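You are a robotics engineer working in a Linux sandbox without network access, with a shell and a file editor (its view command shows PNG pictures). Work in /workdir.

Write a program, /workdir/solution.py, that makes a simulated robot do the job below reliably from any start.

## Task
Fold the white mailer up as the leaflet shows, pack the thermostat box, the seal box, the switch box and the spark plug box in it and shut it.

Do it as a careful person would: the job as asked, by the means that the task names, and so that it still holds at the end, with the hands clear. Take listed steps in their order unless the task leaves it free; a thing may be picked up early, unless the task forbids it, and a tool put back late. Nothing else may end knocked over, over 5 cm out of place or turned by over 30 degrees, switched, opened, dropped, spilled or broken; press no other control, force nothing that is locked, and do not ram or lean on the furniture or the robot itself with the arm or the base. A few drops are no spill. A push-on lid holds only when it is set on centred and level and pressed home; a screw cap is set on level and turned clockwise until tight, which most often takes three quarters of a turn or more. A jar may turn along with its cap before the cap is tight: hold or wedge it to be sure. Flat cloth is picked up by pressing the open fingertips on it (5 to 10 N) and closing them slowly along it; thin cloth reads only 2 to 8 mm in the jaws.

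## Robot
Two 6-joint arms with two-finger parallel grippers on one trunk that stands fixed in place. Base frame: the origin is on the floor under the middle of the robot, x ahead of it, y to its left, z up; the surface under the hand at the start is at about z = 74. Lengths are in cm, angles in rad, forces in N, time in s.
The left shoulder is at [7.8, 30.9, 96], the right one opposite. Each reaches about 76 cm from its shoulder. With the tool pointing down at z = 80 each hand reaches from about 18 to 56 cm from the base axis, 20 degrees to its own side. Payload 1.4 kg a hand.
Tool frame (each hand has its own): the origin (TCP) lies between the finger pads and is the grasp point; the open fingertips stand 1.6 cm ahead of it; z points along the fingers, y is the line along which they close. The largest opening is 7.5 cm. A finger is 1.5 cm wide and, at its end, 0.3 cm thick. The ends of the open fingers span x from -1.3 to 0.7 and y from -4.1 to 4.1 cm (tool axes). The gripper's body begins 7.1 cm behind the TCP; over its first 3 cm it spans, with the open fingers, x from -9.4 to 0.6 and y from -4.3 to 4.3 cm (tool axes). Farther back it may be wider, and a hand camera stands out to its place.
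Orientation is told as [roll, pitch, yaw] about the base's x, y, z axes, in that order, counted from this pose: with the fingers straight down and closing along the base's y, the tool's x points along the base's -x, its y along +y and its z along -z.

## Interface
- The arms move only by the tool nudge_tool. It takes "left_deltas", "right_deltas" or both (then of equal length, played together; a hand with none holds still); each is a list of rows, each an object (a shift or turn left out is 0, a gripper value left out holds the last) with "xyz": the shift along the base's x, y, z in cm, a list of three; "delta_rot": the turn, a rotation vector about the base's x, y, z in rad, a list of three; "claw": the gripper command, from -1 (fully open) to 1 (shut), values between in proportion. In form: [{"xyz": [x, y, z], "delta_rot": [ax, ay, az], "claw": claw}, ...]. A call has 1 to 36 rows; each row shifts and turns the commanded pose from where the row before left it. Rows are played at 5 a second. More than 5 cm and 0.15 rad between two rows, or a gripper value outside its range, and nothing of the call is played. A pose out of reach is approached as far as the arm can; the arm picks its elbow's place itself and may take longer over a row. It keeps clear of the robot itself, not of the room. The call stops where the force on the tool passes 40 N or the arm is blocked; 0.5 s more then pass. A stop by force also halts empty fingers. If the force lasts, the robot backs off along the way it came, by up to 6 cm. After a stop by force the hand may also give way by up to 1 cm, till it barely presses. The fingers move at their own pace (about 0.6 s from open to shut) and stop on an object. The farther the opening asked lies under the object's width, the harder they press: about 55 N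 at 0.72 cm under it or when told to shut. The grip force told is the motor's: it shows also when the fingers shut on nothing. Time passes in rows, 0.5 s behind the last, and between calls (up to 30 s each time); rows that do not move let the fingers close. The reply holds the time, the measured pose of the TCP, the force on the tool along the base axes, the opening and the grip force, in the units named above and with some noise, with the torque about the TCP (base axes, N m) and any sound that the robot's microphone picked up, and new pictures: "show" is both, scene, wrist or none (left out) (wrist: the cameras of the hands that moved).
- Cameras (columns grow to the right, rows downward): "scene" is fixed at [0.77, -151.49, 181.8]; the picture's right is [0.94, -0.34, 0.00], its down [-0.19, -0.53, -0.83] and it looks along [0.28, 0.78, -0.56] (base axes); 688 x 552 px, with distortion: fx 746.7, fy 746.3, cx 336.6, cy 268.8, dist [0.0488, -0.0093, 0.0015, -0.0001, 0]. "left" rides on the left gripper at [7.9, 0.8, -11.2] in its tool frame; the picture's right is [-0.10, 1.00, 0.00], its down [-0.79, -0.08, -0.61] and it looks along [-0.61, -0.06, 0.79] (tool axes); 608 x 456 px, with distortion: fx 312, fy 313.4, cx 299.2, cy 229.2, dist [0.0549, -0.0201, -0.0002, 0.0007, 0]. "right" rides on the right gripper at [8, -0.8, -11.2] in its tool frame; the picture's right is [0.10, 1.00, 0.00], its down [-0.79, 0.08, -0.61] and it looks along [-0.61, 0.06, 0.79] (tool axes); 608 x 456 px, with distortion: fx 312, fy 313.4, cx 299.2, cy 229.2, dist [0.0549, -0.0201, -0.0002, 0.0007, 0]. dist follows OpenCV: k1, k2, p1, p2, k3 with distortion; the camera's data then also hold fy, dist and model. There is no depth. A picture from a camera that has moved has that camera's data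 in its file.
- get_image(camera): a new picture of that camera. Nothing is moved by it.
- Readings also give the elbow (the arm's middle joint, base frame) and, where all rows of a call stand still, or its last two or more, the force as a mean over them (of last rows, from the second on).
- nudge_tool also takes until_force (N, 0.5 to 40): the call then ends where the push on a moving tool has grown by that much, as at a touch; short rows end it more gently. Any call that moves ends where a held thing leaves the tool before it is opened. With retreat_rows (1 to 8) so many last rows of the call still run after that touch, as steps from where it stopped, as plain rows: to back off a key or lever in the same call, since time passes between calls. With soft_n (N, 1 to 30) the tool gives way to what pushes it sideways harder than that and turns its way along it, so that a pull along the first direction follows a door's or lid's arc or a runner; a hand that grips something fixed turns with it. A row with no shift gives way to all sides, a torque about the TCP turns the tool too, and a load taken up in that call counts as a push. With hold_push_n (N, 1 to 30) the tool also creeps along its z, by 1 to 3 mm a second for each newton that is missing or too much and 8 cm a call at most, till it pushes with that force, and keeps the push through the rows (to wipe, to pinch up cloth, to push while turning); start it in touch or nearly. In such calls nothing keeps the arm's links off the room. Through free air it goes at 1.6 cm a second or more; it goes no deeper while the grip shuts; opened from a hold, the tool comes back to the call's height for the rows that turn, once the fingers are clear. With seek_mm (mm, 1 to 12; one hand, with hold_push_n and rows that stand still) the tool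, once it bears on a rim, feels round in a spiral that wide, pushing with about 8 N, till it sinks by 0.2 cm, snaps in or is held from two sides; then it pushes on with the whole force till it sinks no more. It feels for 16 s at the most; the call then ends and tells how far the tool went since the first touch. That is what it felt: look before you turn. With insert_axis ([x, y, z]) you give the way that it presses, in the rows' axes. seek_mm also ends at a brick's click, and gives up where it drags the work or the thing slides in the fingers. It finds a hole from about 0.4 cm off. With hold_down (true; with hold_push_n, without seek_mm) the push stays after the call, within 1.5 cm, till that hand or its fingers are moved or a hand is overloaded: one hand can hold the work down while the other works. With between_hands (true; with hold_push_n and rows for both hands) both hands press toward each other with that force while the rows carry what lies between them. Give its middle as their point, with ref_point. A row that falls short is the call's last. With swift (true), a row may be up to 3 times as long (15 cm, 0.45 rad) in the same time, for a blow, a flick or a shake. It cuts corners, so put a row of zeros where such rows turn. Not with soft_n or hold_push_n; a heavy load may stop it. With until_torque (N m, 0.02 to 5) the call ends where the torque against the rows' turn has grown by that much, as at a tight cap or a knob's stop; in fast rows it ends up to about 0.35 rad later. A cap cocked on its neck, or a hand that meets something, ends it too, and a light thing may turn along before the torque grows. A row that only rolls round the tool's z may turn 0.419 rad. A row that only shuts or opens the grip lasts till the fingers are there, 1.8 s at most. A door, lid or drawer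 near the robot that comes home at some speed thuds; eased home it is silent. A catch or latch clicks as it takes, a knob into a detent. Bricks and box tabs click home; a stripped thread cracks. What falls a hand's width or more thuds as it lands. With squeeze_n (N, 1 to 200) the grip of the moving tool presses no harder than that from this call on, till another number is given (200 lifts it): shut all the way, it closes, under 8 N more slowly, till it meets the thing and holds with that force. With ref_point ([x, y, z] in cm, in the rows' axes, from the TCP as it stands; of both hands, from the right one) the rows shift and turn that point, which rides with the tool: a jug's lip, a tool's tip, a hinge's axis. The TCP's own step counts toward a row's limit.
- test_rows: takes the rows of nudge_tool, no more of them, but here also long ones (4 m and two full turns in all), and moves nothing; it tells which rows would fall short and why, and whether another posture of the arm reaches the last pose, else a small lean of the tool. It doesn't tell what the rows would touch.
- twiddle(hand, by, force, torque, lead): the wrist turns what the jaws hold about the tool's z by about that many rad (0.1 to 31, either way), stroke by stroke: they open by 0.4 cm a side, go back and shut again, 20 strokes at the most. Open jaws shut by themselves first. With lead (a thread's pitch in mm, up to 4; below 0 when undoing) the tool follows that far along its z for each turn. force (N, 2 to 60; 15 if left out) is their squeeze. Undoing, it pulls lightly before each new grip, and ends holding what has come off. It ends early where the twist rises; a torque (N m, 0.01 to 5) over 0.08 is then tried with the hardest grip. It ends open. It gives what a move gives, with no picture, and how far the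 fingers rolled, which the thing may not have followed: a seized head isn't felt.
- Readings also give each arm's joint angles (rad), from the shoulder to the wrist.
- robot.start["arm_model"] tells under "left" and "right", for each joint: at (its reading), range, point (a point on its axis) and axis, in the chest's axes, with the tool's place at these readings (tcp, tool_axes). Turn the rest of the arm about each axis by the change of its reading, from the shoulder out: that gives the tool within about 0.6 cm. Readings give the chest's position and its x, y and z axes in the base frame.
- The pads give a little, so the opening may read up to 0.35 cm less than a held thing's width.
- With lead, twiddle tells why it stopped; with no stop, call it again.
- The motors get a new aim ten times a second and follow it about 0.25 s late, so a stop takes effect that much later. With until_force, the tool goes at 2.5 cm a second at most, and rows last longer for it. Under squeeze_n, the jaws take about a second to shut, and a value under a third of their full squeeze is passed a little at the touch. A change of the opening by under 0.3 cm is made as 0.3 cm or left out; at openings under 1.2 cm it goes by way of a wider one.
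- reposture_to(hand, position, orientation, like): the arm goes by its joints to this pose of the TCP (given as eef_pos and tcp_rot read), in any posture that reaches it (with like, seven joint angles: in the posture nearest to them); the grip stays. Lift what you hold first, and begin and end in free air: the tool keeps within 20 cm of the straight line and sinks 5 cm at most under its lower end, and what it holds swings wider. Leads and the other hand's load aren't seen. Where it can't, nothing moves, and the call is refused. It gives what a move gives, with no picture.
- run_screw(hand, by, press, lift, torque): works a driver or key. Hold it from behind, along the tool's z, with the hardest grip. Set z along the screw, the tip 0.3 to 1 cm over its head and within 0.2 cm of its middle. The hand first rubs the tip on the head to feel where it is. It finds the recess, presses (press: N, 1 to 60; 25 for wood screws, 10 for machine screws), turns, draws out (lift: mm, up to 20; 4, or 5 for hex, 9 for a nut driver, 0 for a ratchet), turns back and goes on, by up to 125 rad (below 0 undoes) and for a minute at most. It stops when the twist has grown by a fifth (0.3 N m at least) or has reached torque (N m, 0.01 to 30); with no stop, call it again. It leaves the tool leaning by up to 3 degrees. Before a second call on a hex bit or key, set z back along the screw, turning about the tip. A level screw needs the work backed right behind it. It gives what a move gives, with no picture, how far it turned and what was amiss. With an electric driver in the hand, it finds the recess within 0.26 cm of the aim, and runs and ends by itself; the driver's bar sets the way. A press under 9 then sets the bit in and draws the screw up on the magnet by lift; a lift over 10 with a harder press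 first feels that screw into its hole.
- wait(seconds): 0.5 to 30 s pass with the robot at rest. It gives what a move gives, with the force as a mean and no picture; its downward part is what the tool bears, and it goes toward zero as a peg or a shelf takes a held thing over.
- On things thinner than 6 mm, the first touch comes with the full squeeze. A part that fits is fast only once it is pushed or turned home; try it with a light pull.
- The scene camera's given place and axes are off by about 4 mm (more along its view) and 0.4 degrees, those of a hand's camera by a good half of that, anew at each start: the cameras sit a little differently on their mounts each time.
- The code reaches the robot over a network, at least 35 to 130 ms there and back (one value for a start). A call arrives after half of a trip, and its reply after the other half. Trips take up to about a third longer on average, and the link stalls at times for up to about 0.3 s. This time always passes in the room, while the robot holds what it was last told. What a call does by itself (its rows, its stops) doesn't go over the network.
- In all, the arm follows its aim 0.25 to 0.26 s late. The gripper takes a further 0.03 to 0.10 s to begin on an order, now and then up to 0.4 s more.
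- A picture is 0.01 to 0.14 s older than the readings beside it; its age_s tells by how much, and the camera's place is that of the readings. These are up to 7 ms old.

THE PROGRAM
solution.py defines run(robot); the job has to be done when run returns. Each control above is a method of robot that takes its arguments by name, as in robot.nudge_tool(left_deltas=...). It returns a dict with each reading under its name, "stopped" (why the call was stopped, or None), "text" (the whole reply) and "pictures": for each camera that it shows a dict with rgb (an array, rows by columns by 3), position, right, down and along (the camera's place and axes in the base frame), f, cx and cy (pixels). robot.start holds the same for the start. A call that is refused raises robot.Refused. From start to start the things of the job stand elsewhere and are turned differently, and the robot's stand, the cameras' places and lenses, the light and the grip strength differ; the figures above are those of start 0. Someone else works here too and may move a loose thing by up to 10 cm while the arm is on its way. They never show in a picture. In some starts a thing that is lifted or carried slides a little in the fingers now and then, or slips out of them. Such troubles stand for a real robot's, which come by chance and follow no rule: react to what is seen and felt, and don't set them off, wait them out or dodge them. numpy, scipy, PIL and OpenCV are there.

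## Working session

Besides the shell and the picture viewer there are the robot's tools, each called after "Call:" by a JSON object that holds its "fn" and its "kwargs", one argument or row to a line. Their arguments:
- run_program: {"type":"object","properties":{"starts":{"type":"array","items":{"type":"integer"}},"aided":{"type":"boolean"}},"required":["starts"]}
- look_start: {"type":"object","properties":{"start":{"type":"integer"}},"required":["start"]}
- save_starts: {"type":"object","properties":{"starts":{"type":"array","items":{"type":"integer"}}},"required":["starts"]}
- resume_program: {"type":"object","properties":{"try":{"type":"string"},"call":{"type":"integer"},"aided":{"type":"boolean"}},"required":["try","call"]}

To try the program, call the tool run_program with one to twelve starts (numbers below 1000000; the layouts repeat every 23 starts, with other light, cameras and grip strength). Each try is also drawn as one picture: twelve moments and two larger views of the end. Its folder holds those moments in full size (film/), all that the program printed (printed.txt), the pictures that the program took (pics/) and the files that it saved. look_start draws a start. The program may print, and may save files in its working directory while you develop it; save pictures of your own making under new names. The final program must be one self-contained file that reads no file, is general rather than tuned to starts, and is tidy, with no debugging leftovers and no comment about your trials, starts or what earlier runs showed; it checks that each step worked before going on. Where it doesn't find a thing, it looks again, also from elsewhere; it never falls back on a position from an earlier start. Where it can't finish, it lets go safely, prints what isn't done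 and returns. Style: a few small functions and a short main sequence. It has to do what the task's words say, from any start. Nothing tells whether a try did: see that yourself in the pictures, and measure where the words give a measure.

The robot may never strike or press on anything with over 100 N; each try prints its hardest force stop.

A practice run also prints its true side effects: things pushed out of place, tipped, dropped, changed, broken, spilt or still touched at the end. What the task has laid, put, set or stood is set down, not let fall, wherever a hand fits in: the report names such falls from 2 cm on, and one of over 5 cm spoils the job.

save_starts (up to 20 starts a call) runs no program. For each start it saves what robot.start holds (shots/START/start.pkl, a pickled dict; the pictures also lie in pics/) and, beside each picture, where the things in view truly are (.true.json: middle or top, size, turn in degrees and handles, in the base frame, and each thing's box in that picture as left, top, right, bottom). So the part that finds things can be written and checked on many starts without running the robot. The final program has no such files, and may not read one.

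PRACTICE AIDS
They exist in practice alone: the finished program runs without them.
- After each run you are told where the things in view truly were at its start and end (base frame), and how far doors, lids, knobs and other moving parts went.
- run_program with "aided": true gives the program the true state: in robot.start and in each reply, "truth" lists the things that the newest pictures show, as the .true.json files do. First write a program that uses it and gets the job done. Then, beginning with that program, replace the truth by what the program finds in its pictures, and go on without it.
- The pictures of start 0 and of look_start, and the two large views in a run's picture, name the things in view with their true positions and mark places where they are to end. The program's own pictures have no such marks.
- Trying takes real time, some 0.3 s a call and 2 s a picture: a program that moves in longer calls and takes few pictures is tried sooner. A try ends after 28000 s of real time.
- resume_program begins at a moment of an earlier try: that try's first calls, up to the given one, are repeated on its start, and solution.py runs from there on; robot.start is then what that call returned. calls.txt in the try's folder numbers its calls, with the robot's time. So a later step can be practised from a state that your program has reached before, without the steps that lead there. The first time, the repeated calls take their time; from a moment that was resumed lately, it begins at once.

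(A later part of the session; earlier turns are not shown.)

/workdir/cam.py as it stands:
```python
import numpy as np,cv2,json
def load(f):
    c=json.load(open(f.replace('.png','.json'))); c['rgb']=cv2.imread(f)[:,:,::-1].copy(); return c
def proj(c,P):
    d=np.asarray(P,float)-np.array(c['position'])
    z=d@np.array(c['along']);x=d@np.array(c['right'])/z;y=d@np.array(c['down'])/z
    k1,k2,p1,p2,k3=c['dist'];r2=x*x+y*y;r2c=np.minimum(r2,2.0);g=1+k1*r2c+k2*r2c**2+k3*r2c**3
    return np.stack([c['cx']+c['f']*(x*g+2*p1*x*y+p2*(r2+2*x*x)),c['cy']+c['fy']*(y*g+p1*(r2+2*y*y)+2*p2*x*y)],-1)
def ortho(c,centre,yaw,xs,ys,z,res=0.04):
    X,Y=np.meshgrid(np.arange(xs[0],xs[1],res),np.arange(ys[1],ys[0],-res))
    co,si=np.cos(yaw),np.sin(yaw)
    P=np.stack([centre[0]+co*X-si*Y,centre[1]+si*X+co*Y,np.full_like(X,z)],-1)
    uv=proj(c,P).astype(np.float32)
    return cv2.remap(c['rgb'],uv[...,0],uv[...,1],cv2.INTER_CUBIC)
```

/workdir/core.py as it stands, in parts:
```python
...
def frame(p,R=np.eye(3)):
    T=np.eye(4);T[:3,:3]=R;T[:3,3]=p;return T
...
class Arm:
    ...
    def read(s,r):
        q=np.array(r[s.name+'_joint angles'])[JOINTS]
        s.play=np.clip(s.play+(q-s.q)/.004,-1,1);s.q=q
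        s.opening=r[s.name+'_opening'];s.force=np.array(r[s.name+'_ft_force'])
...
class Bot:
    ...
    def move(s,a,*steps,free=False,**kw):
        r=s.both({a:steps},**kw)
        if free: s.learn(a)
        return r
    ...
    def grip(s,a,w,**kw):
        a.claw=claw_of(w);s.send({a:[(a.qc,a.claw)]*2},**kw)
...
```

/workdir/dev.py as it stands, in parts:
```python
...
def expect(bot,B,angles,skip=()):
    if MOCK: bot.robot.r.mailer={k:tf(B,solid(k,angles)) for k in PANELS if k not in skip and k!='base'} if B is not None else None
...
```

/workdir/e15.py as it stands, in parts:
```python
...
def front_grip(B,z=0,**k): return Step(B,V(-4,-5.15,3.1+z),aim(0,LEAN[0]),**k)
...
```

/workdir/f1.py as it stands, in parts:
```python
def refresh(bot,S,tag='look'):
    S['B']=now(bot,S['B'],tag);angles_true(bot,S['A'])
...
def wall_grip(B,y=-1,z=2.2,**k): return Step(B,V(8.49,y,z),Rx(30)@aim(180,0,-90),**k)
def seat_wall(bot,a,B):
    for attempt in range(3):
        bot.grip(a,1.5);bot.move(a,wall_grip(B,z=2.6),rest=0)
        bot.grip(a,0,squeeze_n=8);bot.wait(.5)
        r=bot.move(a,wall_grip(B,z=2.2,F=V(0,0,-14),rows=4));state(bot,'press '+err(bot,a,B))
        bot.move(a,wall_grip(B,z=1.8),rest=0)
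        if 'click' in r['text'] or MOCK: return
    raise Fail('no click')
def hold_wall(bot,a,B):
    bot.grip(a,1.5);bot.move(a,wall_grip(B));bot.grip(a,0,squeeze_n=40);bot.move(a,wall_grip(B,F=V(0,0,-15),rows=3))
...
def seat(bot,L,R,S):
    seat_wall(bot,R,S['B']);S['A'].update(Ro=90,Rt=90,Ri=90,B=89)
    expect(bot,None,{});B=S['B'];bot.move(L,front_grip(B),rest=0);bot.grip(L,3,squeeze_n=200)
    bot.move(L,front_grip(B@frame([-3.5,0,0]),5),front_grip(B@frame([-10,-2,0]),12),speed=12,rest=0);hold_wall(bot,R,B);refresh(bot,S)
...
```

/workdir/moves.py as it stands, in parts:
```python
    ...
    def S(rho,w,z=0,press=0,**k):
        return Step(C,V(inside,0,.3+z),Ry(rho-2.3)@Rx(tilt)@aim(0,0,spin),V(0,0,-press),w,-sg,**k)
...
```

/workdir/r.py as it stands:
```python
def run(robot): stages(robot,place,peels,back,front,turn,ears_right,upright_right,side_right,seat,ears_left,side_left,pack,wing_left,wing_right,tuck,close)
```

```bash
cd /workdir; cat f1.py; sed -n 1,55p e16.py | head -30; cat cl.py; cat mock.py; cat shape.py
```

```text
def refresh(bot,S,tag='look'):
    S['B']=now(bot,S['B'],tag);angles_true(bot,S['A'])
def sided(bot,S,a):
    return (S['B'],S['A']) if a is bot.R else (S['B']@MIRROR,flip(S['A']))
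def wall_grip(B,y=-1,z=2.2,**k): return Step(B,V(8.49,y,z),Rx(30)@aim(180,0,-90),**k)
def seat_wall(bot,a,B):
    for attempt in range(3):
        bot.grip(a,1.5);bot.move(a,wall_grip(B,z=2.6),rest=0)
        bot.grip(a,0,squeeze_n=8);bot.wait(.5)
        r=bot.move(a,wall_grip(B,z=2.2,F=V(0,0,-14),rows=4));state(bot,'press '+err(bot,a,B))
        bot.move(a,wall_grip(B,z=1.8),rest=0)
        if 'click' in r['text'] or MOCK: return
    raise Fail('no click')
def hold_wall(bot,a,B):
    bot.grip(a,1.5);bot.move(a,wall_grip(B));bot.grip(a,0,squeeze_n=40);bot.move(a,wall_grip(B,F=V(0,0,-15),rows=3))
def leave_wall(bot,a,B):
    bot.move(a,wall_grip(B),rest=0);bot.grip(a,2.6,squeeze_n=200)
    bot.move(a,wall_grip(B,-3.5,9),wall_grip(B@frame([3,0,0]),-6,14),speed=10,rest=0)
def seat(bot,L,R,S):
    seat_wall(bot,R,S['B']);S['A'].update(Ro=90,Rt=90,Ri=90,B=89)
    expect(bot,None,{});B=S['B'];bot.move(L,front_grip(B),rest=0);bot.grip(L,3,squeeze_n=200)
    bot.move(L,front_grip(B@frame([-3.5,0,0]),5),front_grip(B@frame([-10,-2,0]),12),speed=12,rest=0);hold_wall(bot,R,B);refresh(bot,S)
def ears_left(bot,L,R,S):
    B,A=sided(bot,S,L);ears(bot,L,B,A);tuck_ears(bot,L,B);refresh(bot,S)
def roll(bot,a,h,B,A,rest,tipped):
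    C=B@crease('Ro',A)@frame([0,-1,0]);expect(bot,B,A,('F','Ro','Rt','Ri','Lo','Lt','Li','Lfe','Lbe'))
    def tool(lean,tilt): return Rx(tilt)@aim(180,lean,-90)
    bot.travel({a:Step(C,V(17,0,7),tool(58,12),w=0)})
    bot.move(h,rest(),tipped,speed=6);state(bot,'lifted')
    bot.move(a,Step(C,V(15,0,1.2),tool(58,12)),Step(C,V(10.6,0,.8),tool(58,12)),speed=7,free=True);state(bot,'under')
    bot.both({h:[rest(),rest(F=V(0,0,-17),rows=3)],a:[Step(C,V(10.6,0,2.5),tool(58,12))]},speed=5);state(bot,'down')
    if 'truth' in bot.last: B=pose(bot)@np.diag([np.sign(np.linalg.det(B)),1,1,1]);C=B@crease('Ro',A)@frame([0,-1,0])
    def at(p,lean,w,F=(0,0,0),tilt=30): return Step(C,p,tool(lean,tilt),F,w=w,finger=1)
    def go(tag,*steps,**kw): bot.move(a,*steps,rest=0,**kw);state(bot,'%s %.2f %s'%(tag,a.opening,err(bot,a,C)))
    go('up',*[at(polar(t,10.4-u*2.5)-polar(t+90,.4),58-28*u,3.4*u*u,polar(t+90,1),12+18*u) for u,t in zip(np.linspace(0,1,6),np.linspace(25,92,6))],speed=10)
    go('top',*[at(V(0,0,5.81)+polar(t,2.1)-polar(t+90,np.interp(t,(90,180),(.4,.3))),np.interp(t,(90,195),(30,15)),3.3,polar(t+90,3.5)) for t in (110,130,150,170,185,195)],speed=4)
    go('down',at(V(-2.6,0,4),10,3.3,V(1,0,-3)),at(V(-2.8,0,2.4),3,3.3,V(1,0,-1)),at(V(-3,0,1.1),0,3.3),speed=4)
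    go('close',at(V(-2.3,0,1.1),0,2.5),at(V(-.8,0,1.1),0,.8),speed=2,squeeze_n=35)
    bot.grip(a,0,squeeze_n=35);state(bot,'pinch %.2f %s'%(a.opening,err(bot,a,C)))
    seat_wall(bot,a,B)
def side_left(bot,L,R,S):
    B,A=sided(bot,S,L)
    roll(bot,L,R,B,A,lambda **k:wall_grip(B@MIRROR,**k),wall_grip(B@about((-8.8,0,0),Ry(-7.5))@frame([0,0,.3])@MIRROR))
    S['A'].update(Lo=90,Lt=90,Li=90);refresh(bot,S)
    leave_wall(bot,L,S['B']@MIRROR);leave_wall(bot,R,S['B']);expect(bot,S['B'],S['A'])
    bot.travel({a:rest_step(a) for a in (L,R)});refresh(bot,S)
BOX={'thermostat box':(5.6,5.2,2.6),'switch box':(5.8,3.2,2.6),'seal box':(6,4,1.8),'spark plug box':(8.5,2.3,2.3)}
def pack_box(bot,a,B,name,x0,x1,y,z,along):
    bot.look('scene');t=[x for x in things(bot.truth or []) if x['name']==name]
    p,yaw=(t[0]['centre'],t[0]['yaw']) if t else {'thermostat box':((33,45.2),165),'switch box':((32.9,-43.9),60),'seal box':((52.8,32.2),-61),'spark plug box':((45.7,-41.7),151)}[name]
    lean=20 if along else 38
    for h in sorted(yaw+V(0,180),key=lambda h:-np.cos((h-radial(a,V(p[0],p[1],0)))*D)):
        st=Step(FLOOR,V(p[0],p[1],.8),aim(h,lean),w=7.5)
        if a.solve(st.T) is not None and a.solve(lifted(st,9).T) is not None: break
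    else: raise Fail('reach')
    bot.travel({a:lifted(st,8)});bot.move(a,st,speed=7,free=True)
    bot.grip(a,0,squeeze_n=10);w=a.opening;log('box grip',w,name,lean,h)
    rise(bot,[a],9.5)
    at=lambda x,y,z,**k:Step(B,V(x,y,z),Rx(17)@aim(180,lean) if along else aim(90,lean),**k)
    bot.travel({a:at(x0+9,-4,9.5)})
    bot.move(a,at(x0,-2,9.5),at(x0,y-.5,8),at(x0,y,z+1.6),speed=10,free=True);bot.settle(a)
    bot.move(a,at(x1,y,z+1.4),at(x1,y,z+.75+.3*along),speed=4);log(err(bot,a,B))
    bot.grip(a,w+1.1,squeeze_n=200)
    bot.move(a,at(x1,y-1.5,9),at(x1+6,-6,12),speed=12,rest=0)
def pack(bot,L,R,S):
    for a,*job in ((L,'thermostat box',3.4,3.4,.2,.3,0),(R,'switch box',3,3,.2,.3,0),(L,'seal box',4.4,4.4,0,2.9,0),(R,'spark plug box',2.9,2.3,0,2.9,1)):
        pack_box(bot,a,sided(bot,S,a)[0],*job);bot.travel({a:rest_step(a)});refresh(bot,S)
        log([(x['name'][:6],tf(inv(S['B']),x['centre']),x['yaw'],x['tilt']) for x in things(bot.truth or []) if x['name']==job[0]])
def tuck_grip(B,A,d=1.6,T=None,Lid=None,**k):
    A=dict(A,T=A['T'] if T is None else T,Lid=A['Lid'] if Lid is None else Lid)
    return Step(B,tf(folded('T',A),(2.5,20.91+d,.15)),Rx(A['B']-90+A['Lid']+A['T'])@aim(180,28),**k)
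def take_tuck(bot,a,B,A):
    expect(bot,B,A,('T',))
    bot.travel({a:tuck_grip(B,A,9,w=5)})
    bot.move(a,tuck_grip(B,A),speed=7,free=True);bot.grip(a,0,squeeze_n=40)
    bot.move(a,tuck_grip(B,A,F=V(0,0,-10),rows=3));state(bot,'tuck held %.2f'%a.opening)
def leave_tuck(bot,a,B,A):
    bot.move(a,tuck_grip(B,A),rest=0);bot.grip(a,4,squeeze_n=200);bot.move(a,tuck_grip(B,A,9),speed=12,rest=0)
def wing(bot,a,B,A):
    expect(bot,B,A,('T','Rw'))
    C=B@crease('Rw',A)@frame([0,16,0])
    def tool(t): return inv(C)[:3,:3]@B[:3,:3]@aim(np.interp(t,(0,90),(168,130)),62,np.interp(t,(0,90),(14,4)))
    bot.travel({a:Step(B,V(20,2,11),B[:3,:3].T@C[:3,:3]@tool(0),w=0)})
    bot.move(a,Step(C,polar(-22,4.1)+V(5,0,0),tool(0)),Step(C,polar(-22,4.1),tool(0)),speed=8,free=True)
    sweep(bot,a,C,3.7,-22,160,tool,3,25)
    bot.move(a,*[Step(C,polar(t,3.8),tool(t)) for t in (125,100,70)],Step(C,V(9,0,4.5),tool(70)),speed=9,rest=0);state(bot,'back')
def wing_left(bot,L,R,S):
    take_tuck(bot,R,*sided(bot,S,R));refresh(bot,S);wing(bot,L,*sided(bot,S,L));S['A']['Lw']=92
    leave_tuck(bot,R,*sided(bot,S,R));bot.travel({a:rest_step(a) for a in (L,R)});refresh(bot,S)
def wing_right(bot,L,R,S):
    take_tuck(bot,L,*sided(bot,S,L));refresh(bot,S);wing(bot,R,*sided(bot,S,R));S['A']['Rw']=92
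    bot.travel({R:rest_step(R)});refresh(bot,S)
def tuck(bot,L,R,S):
    B,A=sided(bot,S,L);expect(bot,B,A,('T','Lid','Rw','Lw'))
    for ts in ((30,45,60),(75,85,94)):
        bot.move(L,*[tuck_grip(B,A,T=t,Lid=-11*t/94,F=V(0,0,-4),M=V(14,0,0)) for t in ts],speed=10);state(bot,'fold')
    bot.wait(2);state(bot,'held')
    A=dict(A,T=54,Lid=0);bot.move(L,tuck_grip(B,A,T=75),tuck_grip(B,A),speed=12);leave_tuck(bot,L,B,A);S['A']['T']=54;refresh(bot,S)
def corner(B,lid,T=114,b=2.7,w=None,**k):
    a=np.interp(lid,(10,35),(1.4,3))
    A=dict(B=90,Lid=lid,T=T);p=tf(folded('Lid',A),(2.5,20.91-a,0));q=tf(folded('T',A),(2.5,20.91+b,0));d=p-q
    w=np.linalg.norm(d) if w is None else w
    return Step(B,p,Rx(np.arctan2(d[2],d[1])/D)@aim(180,28),w=w,finger=-1,**k)
def close(bot,L,R,S):
    B,A=sided(bot,S,L);expect(bot,B,A,('T','Lid','Rw','Lw'));R_=aim(180,28)
    top=lambda y,z,w:Step(B,V(2.5,y,z),R_,w=w,finger=-1)
    bot.move(L,top(1,24,4.5),top(6.6,20,4.5),speed=12,free=True)
    for st in (top(6.6,16.8,4.5),top(5.6,15.4,4.2),corner(B,10)):
        bot.move(L,st,speed=4,squeeze_n=12);state(bot,'down %s'%err(bot,L,B))
    for lid in (20,35,50,58,65,71):
        bot.move(L,corner(B,lid),speed=4,squeeze_n=12);state(bot,'lid %d %s'%(lid,err(bot,L,B)))
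    bot.move(L,corner(B,72,w=6.5),speed=4,squeeze_n=200);state(bot,'free')
    for lid,P in ((80,1),(90,3),(90,12),(90,0)):
        bot.move(L,corner(B,lid,T=90,w=6.5,F=V(0,0,-P),rows=3),speed=4);state(bot,'press %s'%err(bot,L,B))
    bot.move(L,lifted(corner(B,90,T=90,w=6.5),9),speed=5);state(bot,'up')
    bot.travel({L:rest_step(L)});bot.wait(5);refresh(bot,S)
def about(p,R): return frame(p,R)@frame(-V(*p))
def ear_grip(B,y=1.3,z=.45,**k): return Step(B,V(8.49,y,z),Rx(42)@aim(180,0,-90),**k)
def wall_grip(B,y=-1,z=1.2,**k): return Step(B,V(8.49,y,z),Rx(30)@aim(180,0,-90),**k)
def pin_ears(bot,a,B,A):
    expect(bot,B,A,('F','Rbe','Rfe'))
    bot.travel({a:ear_grip(B,-3,9,w=4)})
    for y,z,z1 in ((2.3,3,1),(1.3,1.6,.45)):
        bot.move(a,ear_grip(B,y,z,w=3),speed=6,free=True)
        bot.grip(a,0,squeeze_n=6);state(bot,'light %.2f %s'%(a.opening,err(bot,a,B)))
        bot.move(a,ear_grip(B,y-.2,z1),speed=3,rest=0);state(bot,'drag %.2f %s'%(a.opening,err(bot,a,B)))
        if z1>.5: bot.grip(a,3)
    bot.move(a,ear_grip(B,F=V(0,0,-16),rows=3));bot.grip(a,0,squeeze_n=40);state(bot,'pinned %.2f %s'%(a.opening,err(bot,a,B)))
def side(bot,a,h,B,A,grip):
    """roll the +x side wall; h holds the other side"""
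    C=B@crease('Ro',A)@frame([0,-1,0]);expect(bot,B,A,('F','Ro','Rt','Ri','Lo','Lt','Li','Lfe','Lbe'))
    def tool(lean,tilt): return Rx(tilt)@aim(180,lean,-90)
    bot.travel({a:Step(C,V(17,0,7),tool(56,12),w=0)})
    bot.move(h,grip(B@MIRROR),grip(B@about((-8.8,0,0),Ry(-7.5))@frame([0,0,.3])@MIRROR),speed=6);state(bot,'lifted '+err(bot,h,B))
    bot.move(a,Step(C,V(15,0,1.3),tool(56,12)),Step(C,V(10.6,0,1.2),tool(56,12)),speed=7,free=True);state(bot,'under')
    bot.both({h:[grip(B@MIRROR),grip(B@MIRROR,F=V(0,0,-16),rows=3)],a:[Step(C,V(10.6,0,3),tool(56,12))]},speed=5);state(bot,'down '+err(bot,h,B))
    if 'truth' in bot.last: B=pose(bot)@np.diag([np.sign(np.linalg.det(B)),1,1,1]);C=B@crease('Ro',A)@frame([0,-1,0])
    def at(p,lean,w,F=(0,0,0),tilt=30): return Step(C,p,tool(lean,tilt),F,w=w,finger=1)
    def go(tag,*steps,**kw): bot.move(a,*steps,rest=0,**kw);state(bot,'%s %.2f %s'%(tag,a.opening,err(bot,a,C)))
    go('up',*[at(polar(t,10.4-u*2.5)-polar(t+90,.4),58-28*u,3.4*u*u,polar(t+90,1),12+18*u) for u,t in zip(np.linspace(0,1,6),np.linspace(25,92,6))],speed=10)
    top=V(0,0,5.81)
    for ts in ((110,130,150),(170,185,195)):
        go('top',*[at(top+polar(t,2.1)-polar(t+90,np.interp(t,(90,180),(.4,.3))),np.interp(t,(90,195),(30,15)),3.3,polar(t+90,3.5)) for t in ts],speed=4)
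    go('down',at(V(-2.15,0,4.2),10,3,V(1,0,-4)),speed=4)
    go('down',at(V(-2,0,3),5,2.5,V(0,0,-2)),speed=4)
    go('down',at(V(-1.5,0,2.4),2,1.75,V(0,0,-2)),speed=3,squeeze_n=15)
from shape import *
exec(open('model.py').read())
def V(*a): return np.array(a,float)
def polar(t,r): return V(r*np.cos(t*D),0,r*np.sin(t*D))
st=pickle.load(open('shots/9/start.pkl','rb'));L=Arm(st,'left');R=Arm(st,'right')
def place(a,step,w=0):
    q=a.solve(step.T)
    return None if q is None else arm_pieces(a,q,w)
def arms(PL,PR):
    d=dist(PL,PR,6)
    return (round(float(d[0]-(2 if 'm4' in d else 1.2 if 'm5' in d else 0)),1),)+d[1:]
def card(P,B,A,skip=()):
    M={k:tf(B,solid(k,A)) for k in PANELS if k not in skip and k!='base'};d=dist(P,M,3);return (round(float(d[0]),1),)+d[1:]
def body(P):
    d=dist({k:v for k,v in P.items() if k!='upper'},BODY,5);return round(float(d[0]),1)
def floor(P): return round(float(min(v[:,2].min()-74 for k,v in P.items() if k[:2] not in('f0','f1'))),1)
def ordered(a,step,w=0,load=0):
    q=a.solve(step.T)
    return None if q is None else arm_pieces(a,a.order(q,np.zeros(6),step.wrench+np.r_[load*step.along,0,0,0]),w)
import sys,importlib.util
from shape import *
class Mock:
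    class Refused(Exception): pass
    def __init__(s,start=9,every=3):
        s.start=pickle.load(open(f'shots/{start}/start.pkl','rb'));s.arms={n:Arm(s.start,n) for n in ('left','right')}
        for a in s.arms.values(): a.qc=a.at.copy();a.opening=7.5
        s.t=0;s.n=0;s.ideal={};s.every=every
    def restore(s,bot):
        for a in (bot.L,bot.R):
            b=s.arms[a.name];b.__dict__.update({k:v.copy() for k,v in a.__dict__.items() if k in('at','pt','ax','home','q','cmd')});b.qc=b.ik(a.cmd@frame(TIP),a.q)[0];b.opening=a.opening
    def reply(s):
        r=dict(stopped=None,text='',clock=s.t,pictures={})
        for n,a in s.arms.items():
            q=np.zeros(7);q[JOINTS]=a.q;r[n+'_joint angles']=list(q);r[n+'_opening']=a.opening;r[n+'_ft_force']=[0,0,0];r[n+'_grip_force']=0
        return r
    def to(s,a,T):
        a.cmd=T;a.qc,ok=a.ik(T@frame(TIP),a.qc)
        if not ok: print('   MOCK unreachable',a.name,T[:3,3],a.qc)
        a.q=np.clip(a.q,a.qc-a.dead[1],a.qc-a.dead[0])
        if s.ideal.get(a.name): a.q=s.ideal[a.name].pop(0)
    def check(s,worst):
        P={n:arm_pieces(a,a.qc,a.opening) for n,a in s.arms.items()}
        for a in s.arms.values(): a.qn=a.q
        d=dist(P['left'],P['right'],3)
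        if d[1]:
            m=d[0]-(2 if 'm4' in d else 1.2 if 'm5' in d else 0)
            if m<worst.get('arms',(.8,))[0]: worst['arms']=(round(float(m),1),)+d[1:]
        if getattr(s,'mailer',None):
            for n,a in s.arms.items():
                H=arm_pieces(a,a.ik(a.cmd@frame(TIP),a.qc)[0] if 0 else a.qn,a.opening)
                for pn,pv in s.mailer.items():
                    d=dist(H,{pn:pv},.5)
                    if d[1] and d[0]<worst.get(n[0]+' '+pn,(9,))[0]: worst[n[0]+' '+pn]=(round(float(d[0]),1),d[1])
        for n,a in s.arms.items():
            del P[n]['upper'];d=dist(P[n],BODY,1.2)
            if d[1] and d[0]<worst.get(n+' body',(9,))[0]: worst[n+' body']=(round(float(d[0]),1),d[1])
            z,k=min((v[:,2].min()-74,k) for k,v in arm_pieces(a,a.q,a.opening).items() if k[:2] not in('f0','f1'))
            if a.tip()[2,3]>73.6 and z<worst.get(n+' table',(.4,))[0]: worst[n+' table']=(round(float(z),1),k)
    def where(s):
        f=sys._getframe();o=[]
        while f:
            if f.f_code.co_filename.endswith('solution.py') and f.f_code.co_name not in('send','move','travel','both','play','f','run','stages','follow'): o.append('%s:%d'%(f.f_code.co_name,f.f_lineno))
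            f=f.f_back
        return o
    def reposture_to(s,hand,position,orientation,like=None):
        a=s.arms[hand];s.to(a,frame(position,rpy2R(orientation)));a.q=a.qc.copy();s.t+=1;w={};s.check(w)
        if w: print('   MOCK jump',s.where(),w)
        return s.reply()
    def nudge_tool(s,left_deltas=None,right_deltas=None,**kw):
        w={};n=len(left_deltas or right_deltas);s.n+=1
        for k in range(n):
            for a,rows in ((s.arms['left'],left_deltas),(s.arms['right'],right_deltas)):
                if rows:
                    r=rows[k];s.to(a,frame(a.cmd[:3,3]+r.get('xyz',0),expR(r.get('delta_rot',np.zeros(3)))@a.cmd[:3,:3]))
                    if 'claw' in r: a.opening=(1-r['claw'])*3.75
            if (n-1-k)%s.every==0: s.check(w)
        s.t+=n*.2+.6
        if w: print('   MOCK',s.where(),w)
        return s.reply()
    def wait(s,seconds): s.t+=seconds;return s.reply()
    def get_image(s,camera): return {'pictures':{camera:None}}
if __name__=='__main__':
    sp=importlib.util.spec_from_file_location('solution','solution.py');m=importlib.util.module_from_spec(sp);sp.loader.exec_module(m)
    r=Mock(int(sys.argv[1]) if len(sys.argv)>1 else 9);m.run(r);print('time',r.t,'calls',r.n)
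from core import *
from scipy.spatial import ConvexHull, cKDTree
import itertools
def box(x,y,z): return np.array(list(itertools.product(x,y,z)),float)
def cyl(a,b,r,n=12):
    a,b=np.array(a,float),np.array(b,float);d=(b-a)/np.linalg.norm(b-a);u=np.cross(d,[.3,.5,.81]);u/=np.linalg.norm(u);v=np.cross(d,u)
    return np.array([p+r*(np.cos(t)*u+np.sin(t)*v) for p in (a,b) for t in np.arange(n)*2*np.pi/n])
def finger():
    lv=[(1.6,-.4,.3,.3),(0,-2,.62,.45),(-1.2,-3.2,.9,.5),(-3.2,-5.6,1.5,.6),(-4.6,-9.4,1.9,1.2),(-6.4,-9.4,2.3,1.4)]
    S=[np.array([(.7,0,z),(.7,t,z),(max(x,-2.2),t,z),(x,t2,z),(x,0,z)]) for z,x,t,t2 in lv]
    return [np.vstack([a,b]) for a,b in zip(S,S[1:])]
def hand_pieces(opening,name='right'):
    P={}
    for sg in (1,-1):
        for i,f in enumerate(finger()): P['f%d%+d'%(i,sg)]=(f+[0,opening/2,0])*[1,sg,1]
    P['rack']=box((-6,.6),(-opening/2-2,opening/2+2),(-7.2,-6.3))
    P['rail']=box((-9.4,.6),(-4.3,4.3),(-8.5,-7.1))
    P['motor']=cyl((-4.4,0,-8.5),(-4.4,0,-19),2.9)
    P['blk']=box((-9.4,-7.2),(-1.2,1.2),(-10.5,-8.5))
    y=-.8 if name=='right' else .8
    P['cam']=box((-1,1),(-1,1),(-1,1))@Ry(-38).T+[8.6,y,-12]
    P['stalk']=cyl((-2,0,-12),(8,y,-12),.45,4)
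    return P
def arm_pieces(a,q,opening):
    T,P,A=a.chain(q);out={k:tf(T,v) for k,v in hand_pieces(opening,a.name).items()}
    w=T[:3,3]+T[:3,:3]@[-4.4,0,-16.65]     # wrist centre
    d5=P[4]-w;d5/=np.linalg.norm(d5)
    out['m5']=cyl(w+d5*3,w+d5*8.5,2.9)
    up=P[3]-w;up/=np.linalg.norm(up)
    out['m4']=cyl(P[3]-A[3]*3.3,P[3]+A[3]*3.3,3.1)
    out['l4']=cyl(P[3],w+d5*5+up*2,2.2)
    out['fore']=cyl(P[3],P[2]+np.cross(A[2],P[2]-P[3])/np.linalg.norm(P[2]-P[3])*6,2.6)
    out['elbow']=cyl(P[2]-A[2]*4.5,P[2]+A[2]*4.5,4)
    out['upper']=cyl(P[1],P[2],3)
    return out
def gjk(A,B):
    v=A[0]-B[0];S=v[None]
    for it in range(40):
        w=A[np.argmin(A@v)]-B[np.argmax(B@v)]
        if v@v-v@w<1e-3*np.sqrt(v@v)+1e-9: break
        S=np.vstack([S,w]);best=None;n=len(S)
        for k in range(n):
            for c in itertools.combinations(range(n-1),k):
                X=S[list(c)+[n-1]]
                if k==0: lam=np.ones(1)
                else:
                    E=X[:-1]-X[-1]
                    try: l=np.linalg.solve(E@E.T,-E@X[-1])
                    except: continue
                    lam=np.r_[l,1-l.sum()]
                if lam.min()<-1e-9: continue
                p=lam@X
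                if best is None or p@p<best[0]@best[0]: best=(p,X)
        v,S=best
        if v@v<1e-8 or len(S)==4: return 0.
    return np.sqrt(v@v)
def dist(PA,PB,lim=8):
    c=[]
    SA={k:(v.mean(0),np.linalg.norm(v-v.mean(0),axis=1).max()) for k,v in PA.items()};SB={k:(v.mean(0),np.linalg.norm(v-v.mean(0),axis=1).max()) for k,v in PB.items()}
    for ka,(ca,ra) in SA.items():
        for kb,(cb,rb) in SB.items():
            d=ca-cb;n=np.linalg.norm(d)
            if n-ra-rb<lim: u=d/n;c.append(((PA[ka]@u).min()-(PB[kb]@u).max(),ka,kb))
    best=(lim,None,None)
    for lb,ka,kb in sorted(c):
        if lb>=best[0]: break
        d=gjk(PA[ka],PB[kb])
        if d<best[0]: best=(d,ka,kb)
        if d==0: break
    return best
BODY={'plate':box((-6,16),(-43,43),(79,85.3))}
```

```bash
cd /workdir; python3 - <<'E'
s=open('f1.py').read()
i=s.index('def seat(bot');j=s.index('def ears_left')
s=s[:i]+'''def seat(bot,L,R,S):
    B=S['B'];seat_wall(bot,R,B);S['A'].update(Ro=90,Rt=90,Ri=90,B=89)
    expect(bot,None,{});bot.move(R,wall_grip(B),rest=0);bot.grip(R,2.6,squeeze_n=200)
    bot.move(R,wall_grip(B,-2,7.5),wall_grip(B@frame([6,0,0]),-3,10),speed=10,rest=0)
    bot.move(L,front_grip(B),rest=0);bot.grip(L,3,squeeze_n=200)
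    bot.move(L,front_grip(B@frame([-2,0,0]),5),front_grip(B@frame([-10,-2,0]),12),speed=12,rest=0)
    refresh(bot,S);B=S['B']
    bot.move(R,wall_grip(B,-2,7.5,w=3.4),wall_grip(B,z=2.6),speed=10,rest=0);hold_wall(bot,R,B);refresh(bot,S)
'''+s[j:]
open('f1.py','w').write(s)
E
CK=runs/042_start9/ck_side_right.pkl ./mk moves.py e14.py e15.py e16.py e17.py f1.py r.py
```

```text
call 171
time 311.7999999999999 calls 157
```

Call:
{"fn": "resume_program", "kwargs": {
  "try": "042_start9",
  "call": 171,
  "aided": true
}}

```text
start 9: the program ran to its end; ended at 418 s after 65 calls; force stops 0; side effects: parcel right side is still touched; parcel right inner is still touched; parcel left dust is still touched; picture: runs/045_start9/film.png
truly, at the start (base frame, cm): white mailer middle [39.4, -4.5, 74.1], turned -91.0 degrees; thermostat box middle [35.1, 28.5, 75.3], turned 165.0 degrees; white mailer inside top [39.8, -4.5, 74.3], turned -91.0 degrees; seal box middle [52.8, 32.2, 74.9], turned -61.0 degrees; switch box middle [40.7, -30.8, 75.3], turned 60.0 degrees; spark plug box middle [45.7, -41.7, 75.1], turned 151.0 degrees; white mailer right front ear middle [31.3, -15.0, 74.1], turned to -0.0 degrees (shut 90.0, open 0.0); white mailer front wall middle [31.4, -4.3, 74.1], turned to 0.0 degrees (shut 90.0, open 0.0); white mailer right outer wall middle [39.2, -16.2, 74.1], turned to -0.0 degrees (shut 90.0, open 0.0); white mailer right wall top middle [39.1, -19.4, 74.1], turned to -0.0 degrees (shut 90.0, open 0.0); white mailer right inner wall middle [39.0, -22.6, 74.1], turned to -0.0 degrees (shut 90.0, open 0.0); white mailer right back ear middle [47.1, -15.4, 74.1], turned to 0.0 degrees (shut 90.0, open 0.0); white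 mailer back wall middle [47.5, -4.7, 74.1], turned to -0.0 degrees (shut 90.0, open 0.0); white mailer left front ear middle [31.8, 6.5, 74.1], turned to -0.0 degrees (shut 90.0, open 0.0); white mailer left outer wall middle [39.7, 7.3, 74.1], turned to -0.0 degrees (shut 90.0, open 0.0); white mailer left wall top middle [39.8, 10.5, 74.1], turned to -0.0 degrees (shut 90.0, open 0.0)
truly, at the end (base frame, cm): white mailer middle [45.1, -3.7, 74.2], turned -98.0 degrees; thermostat box middle [33.0, 45.2, 75.3], turned 165.0 degrees; white mailer inside top [45.5, -3.8, 74.3], turned -98.0 degrees; seal box middle [52.8, 32.2, 74.9], turned -61.0 degrees; switch box middle [32.9, -43.9, 75.3], turned 60.0 degrees; spark plug box middle [45.7, -41.7, 75.1], turned 151.0 degrees; white mailer right front ear middle [41.0, -11.7, 76.9], turned to 89.4 degrees (shut 90.0, open 0.0); white mailer right inner wall middle [44.0, -11.8, 77.1], turned to 90.9 degrees (shut 90.0, open 0.0); white mailer right outer wall middle [43.9, -12.5, 77.1], turned to 89.6 degrees (shut 90.0, open 0.0); white mailer right wall top middle [43.9, -12.1, 80.0], turned to 89.6 degrees (shut 90.0, open 0.0); white mailer right back ear middle [46.9, -12.6, 77.0], turned to 89.4 degrees (shut 90.0, open 0.0); white mailer left lid wing middle [50.8, 1.4, 85.1], turned to 150.1 degrees (shut 90.0, open 0.0); white mailer left back ear middle [52.9, 5.7, 76.9], turned to -28.5 degrees (shut 90.0, open 0.0); white mailer left outer wall middle [46.8, 7.9, 74.2], turned to 0.0 degrees (shut 90.0, open 0.0); white mailer left front ear middle [41.3, 7.7, 76.9], turned to -6.3 degrees (shut 90.0, open 0.0); white mailer back wall middle [50.4, -4.5, 77.1], turned to 87.3 degrees (shut 90.0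, open 0.0)
truly, parts that move: white mailer right front ear turns from 90 (shut) to 0 (open) degrees: -0 at the start, -19.6 to 153.8 on the way, 89.4 at the end; white mailer front wall turns from 90 (shut) to 0 (open) degrees: 0 at the start, 0 to 143.5 on the way, 89.5 at the end; white mailer right outer wall turns from 90 (shut) to 0 (open) degrees: -0 at the start, -0 to 90.4 on the way, 89.6 at the end; white mailer right wall top turns from 90 (shut) to 0 (open) degrees: -0 at the start, -0 to 99.3 on the way, 89.6 at the end; white mailer right inner wall turns from 90 (shut) to 0 (open) degrees: -0 at the start, -0 to 110.6 on the way, 90.9 at the end; white mailer right back ear turns from 90 (shut) to 0 (open) degrees: 0 at the start, -56.6 to 145.8 on the way, 89.4 at the end; white mailer back wall turns from 90 (shut) to 0 (open) degrees: -0 at the start, -0.1 to 154.3 on the way, 87.3 at the end; white mailer left front ear turns from 90 (shut) to 0 (open) degrees: -0 at the start, -19.6 to 0.1 on the way, -6.3 at the end
FAIL no click
```

```bash
cd /workdir; ./lg 1 | head -90 | cut -c1-200
```

```text
== runs/045_start9
# seat
 >> ['heard: click']
press tip [8.49 -1.22 1.48] err [-0.02 -0.19 -0.75] F [-0.4 0.9 12.5] op 0.94 t=326 [40.5, -0.1] yaw -90.0 B=88 F=89 Lfe=-6 Rbe=89 Rfe=90 Ri=98 Ro=90 Rt=82 Rw=1
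look t=335 [44.1, -3.8] yaw -94.0 F=89 Rbe=89 Rfe=89 Ri=97 Ro=90 Rt=82 Rw=1 T=16
look t=341 [44.1, -3.5] yaw -94.0 B=89 F=89 Rbe=89 Rfe=89 Ri=98 Ro=90 Rt=82 Rw=1
CHECKPOINT seat 190
# ears_left
 l goal -0 at 103 r 4.9 y -5.2 load 0 t=346 [44.2, -3.5] yaw -94.0 F=89 Lbe=-28 Lfe=-6 Rbe=89 Rfe=89 Ri=98 Ro=90 Rt=83
 l goal 131 at 121 r 10.0 y -5.1 load 3 t=348 [44.4, -3.6, 74.3] yaw -95.0 tilt 1 B=89 F=89 Lbe=-28 Lw=-2 Rbe=90 Rfe=90 Ri=98 Ro=90 Rt=83
 l goal 149 at 123 r 10.3 y -5.0 load 10 t=349 [44.6, -3.7, 74.4] yaw -97.0 tilt 1 B=89 F=89 Lbe=-28 Lw=4 Rbe=90 Rfe=90 Ri=97 Ro=90 Rt=83
 l goal 151 at 127 r 10.0 y -5.2 load 16 t=350 [44.7, -3.8, 74.4] yaw -97.0 tilt 2 B=89 F=89 Lbe=-28 Lw=13 Rbe=90 Rfe=90 Ri=97 Ro=90 Rt=83
 l goal 152 at 133 r 9.4 y -5.1 load 21 t=352 [44.9, -4.0, 74.3] yaw -99.0 tilt 1 B=89 F=89 Lbe=-28 Lw=31 Rbe=90 Rfe=90 Ri=97 Ro=90 Rt=84
 l goal 152 at 157 r 9.2 y -5.4 load 20 t=353 [44.9, -4.0] yaw -99.0 tilt 1 B=87 F=89 Lw=76 Rbe=90 Rfe=90 Ri=97 Ro=90 Rt=83 Rw=1
held t=356 [44.8, -4.0] yaw -98.0 B=87 F=89 Lw=77 Rbe=90 Rfe=90 Ri=97 Ro=90 Rt=83 Rw=1
back t=359 [44.8, -4.0] yaw -98.0 F=89 Lbe=-28 Lw=35 Rbe=89 Rfe=89 Ri=97 Ro=90 Rt=84
 l goal -23 at 273 r 5.5 y 3.2 load 0 t=363 [44.8, -4.0] yaw -98.0 B=88 F=89 Lbe=-28 Lw=35 Rbe=89 Rfe=90 Ri=97 Ro=90 Rt=84 Rw=1
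held t=367 [44.8, -4.0] yaw -98.0 B=88 F=89 Lbe=-28 Lw=35 Rbe=89 Rfe=90 Ri=97 Ro=90 Rt=84 Rw=1
back t=371 [44.8, -4.0] yaw -98.0 F=89 Lbe=-28 Lw=53 Rbe=89 Rfe=89 Ri=95 Ro=90 Rt=85
ears pushed t=375 [44.9, -4.2, 74.3] yaw -98.0 tilt 1 F=89 Lbe=-28 Lid=-3 Lw=103 Rbe=90 Rfe=90 Ri=94 Ro=90 Rt=86
left t=376 [44.8, -4.1, 74.3] yaw -97.0 tilt 1 F=89 Lbe=-28 Lw=75 Rbe=90 Rfe=90 Ri=94 Ro=90 Rt=86
look t=376 [44.8, -4.1, 74.3] yaw -97.0 tilt 1 F=89 Lbe=-28 Lw=75 Rbe=90 Rfe=90 Ri=94 Ro=90 Rt=86
CHECKPOINT ears_left 209
# side_left
lifted t=382 [44.5, -4.3, 75.3] yaw -97.0 tilt 7 B=88 F=89 Lid=-2 Rbe=89 Rfe=89 Ri=94 Ro=90 Rt=86 Rw=1
under t=384 [44.5, -4.2, 75.4] yaw -97.0 tilt 7 F=89 Lbe=-28 Rbe=89 Rfe=89 Ri=94 Ro=90 Rt=86
down t=386 [44.8, -3.6] yaw -97.0 F=89 Lbe=-28 Lw=54 Rbe=89 Rfe=90 Ri=94 Ro=90 Rt=86
up 3.37 tip [-0.44 5.17 11.11] err [-2.04 4.79 3.96] F [1.49 1.43 1.7] op 3.37 t=389 [44.9, -3.6, 74.3] yaw -97.0 tilt 1 F=90 Lbe=-28 Lid=-4 Lw=120 Rbe=90 Rfe=90 Ri=94 Ro=90 Rt=87 Rw=1
top 3.38 tip [-1.76 4. 8.45] err [-1.22 3.73 3.13] F [3.36 -4.64 1.2] op 3.38 t=392 [44.9, -3.6] yaw -98.0 F=90 Lbe=-28 Lid=-4 Lw=140 Rbe=89 Rfe=89 Ri=94 Ro=90 Rt=87 Rw=1
 >> ['the left forearm leant on something, up to 5 N']
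down 3.38 tip [-2.8 5.31 6.31] err [-1.45 5.31 5.21] F [6. -5.27 1.5] op 3.38 t=394 [45.0, -3.6] yaw -98.0 B=87 F=90 Lbe=-28 Lid=-7 Lw=163 Rbe=89 Rfe=90 Ri=93 Ro=90 Rt=87
 >> ['the left forearm leant on something, up to 7 N']
close 0.72 tip [-3.01 5.43 6.04] err [-2.71 5.44 5.03] F [-1.16 2.06 0.3] op 0.72 t=395 [45.0, -3.6] yaw -98.0 B=87 F=90 Lbe=-28 Lid=-6 Lw=160 Rbe=89 Rfe=89 Ri=93 Ro=90 Rt=87
 >> ['the left forearm leant on something, up to 5 N']
pinch 0.00 tip [-3.13 5.45 5.98] err [-2.82 5.46 4.96] F [-0.9 2.53 0.3] op 0.00 t=396 [45.0, -3.6] yaw -98.0 B=87 F=90 Lbe=-28 Lid=-6 Lw=160 Rbe=89 Rfe=89 Ri=93 Ro=90 Rt=87
 >> ['the left forearm leant on something, up to 5 N']
 >> ['the left forearm leant on something, up to 12 N']
press tip [6.68 1.13 4.02] err [-1.64 2.16 1.79] F [0.11 1.7 3.1] op 0.00 t=403 [45.0, -3.7] yaw -98.0 B=87 Lbe=-28 Lfe=-6 Lw=149 Rbe=89 Rfe=89 Ri=92 Ro=90 Rt=88
 >> ['the left forearm leant on something, up to 7 N']
 >> ['the left forearm leant on something, up to 12 N']
press tip [7.7 0.97 4.21] err [-0.52 2.03 1.96] F [0.58 1.44 3.1] op 0.00 t=410 [45.1, -3.7] yaw -98.0 F=90 Lbe=-28 Lfe=-6 Lw=148 Rbe=89 Rfe=89 Ri=92 Ro=90 Rt=89
 >> ['the left forearm leant on something, up to 5 N']
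 >> ['the left forearm leant on something, up to 11 N']
press tip [7.73 0.91 4.26] err [-0.57 1.93 1.98] F [0.61 0.83 5.] op 0.00 t=417 [45.1, -3.7] yaw -98.0 F=90 Lbe=-28 Lfe=-6 Lw=148 Rbe=89 Rfe=89 Ri=91 Ro=90 Rt=90
 >> ['the left forearm leant on something, up to 5 N']
FAIL no click
```

View /workdir/runs/045_start9/film.png

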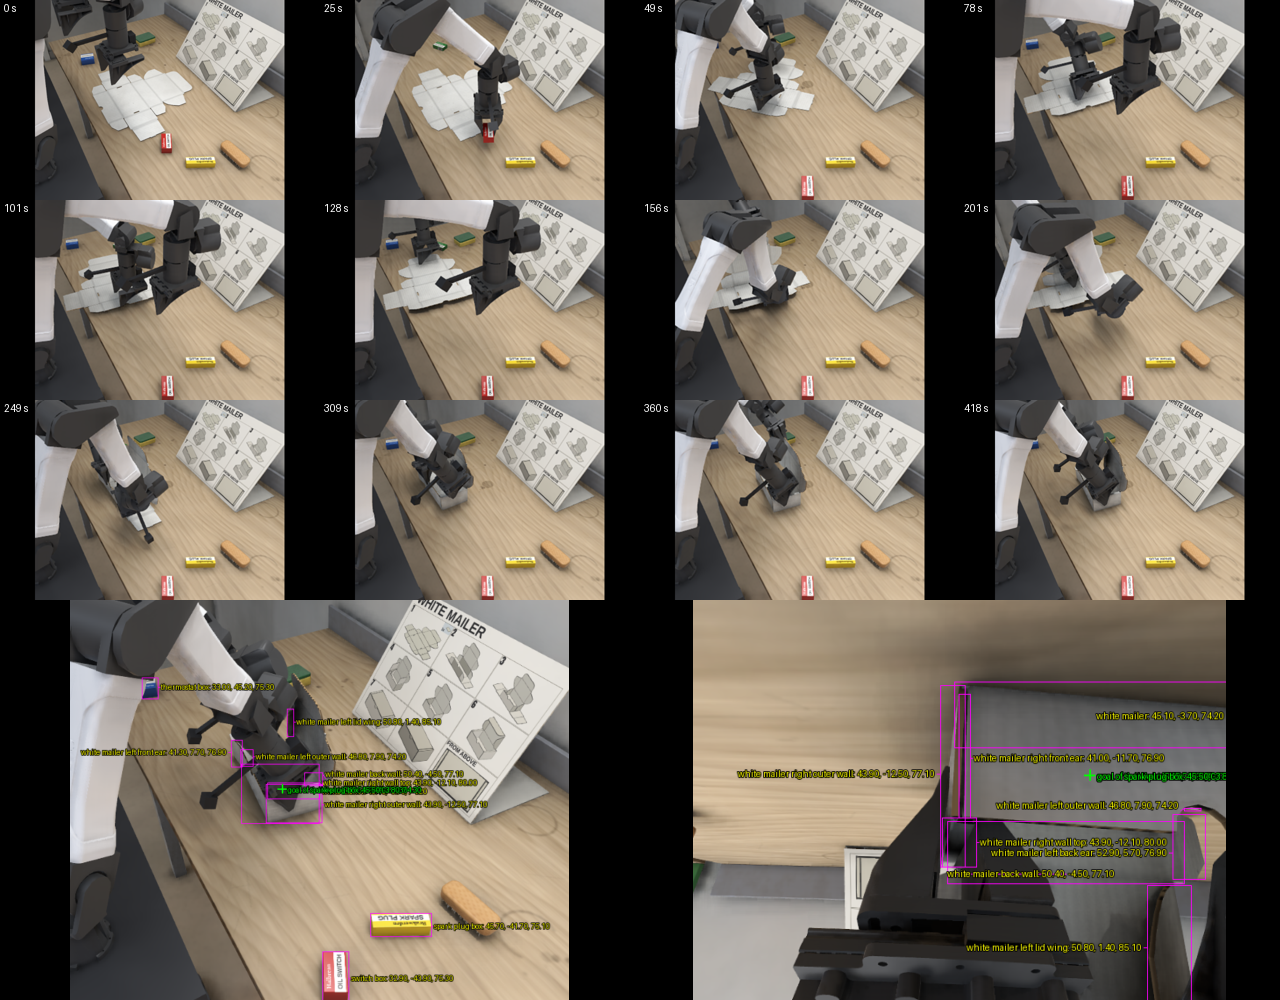

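```bash
cd /workdir; ls runs/045_start9 runs/045_start9/film; sed -n '172,196p' runs/045_start9/calls.txt | cut -c1-260; python3 - <<'E'
import pickle,numpy as np
np.set_printoptions(precision=2,suppress=True)
for n in ('seat','ears_left'):
    ck=pickle.load(open(f'runs/045_start9/ck_{n}.pkl','rb'))
    for a in 'LR': print(n,a,ck[a]['q'],ck[a]['qd'],ck[a]['qc'])
print(ck['L']['rng'])
E
```

```text
runs/045_start9:
calls.txt
ck_ears_left.pkl
ck_seat.pkl
film
film.png
log.txt
pics
printed.txt
solution.py

runs/045_start9/film:
00_0s.png
01_25s.png
02_49s.png
03_78s.png
04_101s.png
05_128s.png
06_156s.png
07_201s.png
08_249s.png
09_309s.png
10_360s.png
11_418s.png
172 319.5 s nudge_tool
173 320.7 s nudge_tool
174 322.6 s nudge_tool
175 323.7 s wait
176 325.8 s nudge_tool
177 326.7 s nudge_tool
178 327.5 s nudge_tool
179 328.7 s nudge_tool
180 330.6 s nudge_tool
181 331.6 s nudge_tool
182 332.8 s nudge_tool
183 334.9 s nudge_tool
184 335.0 s get_image
185 336.8 s nudge_tool
186 337.9 s nudge_tool
187 338.9 s nudge_tool
188 340.1 s nudge_tool
189 341.4 s nudge_tool
190 341.5 s get_image
191 343.5 s nudge_tool
192 345.2 s nudge_tool
193 346.4 s nudge_tool
194 348.2 s nudge_tool
195 349.4 s nudge_tool
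196 350.5 s nudge_tool
seat L [ 0.42  0.07  1.92  0.73  1.   -1.04] [ 0.41  0.07  2.04  0.82  1.13 -1.06] [ 0.41  0.04  2.04  0.84  1.12 -1.08]
seat R [0.53 0.54 2.07 0.09 1.86 0.55] [0.53 0.54 2.07 0.1  1.87 0.55] [0.52 0.63 2.12 0.18 1.84 0.56]
ears_left L [ 0.27  0.75  1.73  0.05  0.53 -0.97] [ 0.23  0.75  1.76  0.42  0.64 -1.24] [ 0.23  0.73  1.75  0.43  0.62 -1.26]
ears_left R [0.53 0.54 2.07 0.09 1.89 0.59] [0.53 0.54 2.07 0.1  1.87 0.55] [0.52 0.63 2.12 0.18 1.84 0.56]
[[-2.58  3.02]
 [-1.54  2.06]
 [ 0.03  3.05]
 [-1.54  1.54]
 [ 0.03  3.11]
 [-2.06  2.06]]
```

```bash
cd /workdir; ls runs/045_start9/pics | tail -20; cat crop.py; python3 - <<'E'
import cv2,glob,numpy as np
fs=sorted(glob.glob('runs/045_start9/pics/*scene.png'))[-3:]+['runs/045_start9/film/11_418s.png']
print(fs)
ims=[cv2.resize(cv2.imread(f)[0:380,100:480],None,fx=1.7,fy=1.7) for f in fs]
cv2.imwrite('/tmp/a.png',np.vstack([np.hstack(ims[:2]),np.hstack(ims[2:])]))
E
```

```text
221_scene.json
221_scene.png
227_scene.json
227_scene.png
247_scene.json
247_scene.png
import sys,cv2,numpy as np,json
from cam import *
# usage: crop.py out size files... : crops of scene pictures about a point
out=sys.argv[1];c0=[float(v) for v in sys.argv[2].split(',')];half=float(sys.argv[3]);T=[]
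for f in sys.argv[4:]:
    c=load(f);u=proj(c,c0);r=int(half*c['f']/np.linalg.norm(np.array(c0)-c['position']))
    M=np.array([[240/r,0,240-u[0]*240/r],[0,240/r,240-u[1]*240/r]])
    im=cv2.warpAffine(c['rgb'][...,::-1],M,(480,480),flags=cv2.INTER_CUBIC);cv2.putText(im,f.split('/')[-1][:9],(4,16),0,.55,(0,0,255),1);T.append(im)
while len(T)%3 and len(T)>3: T.append(T[0]*0)
n=min(3,len(T));cv2.imwrite(out,np.vstack([np.hstack(T[i:i+n]) for i in range(0,len(T),n)]))
['runs/045_start9/pics/221_scene.png', 'runs/045_start9/pics/227_scene.png', 'runs/045_start9/pics/247_scene.png', 'runs/045_start9/film/11_418s.png']
```

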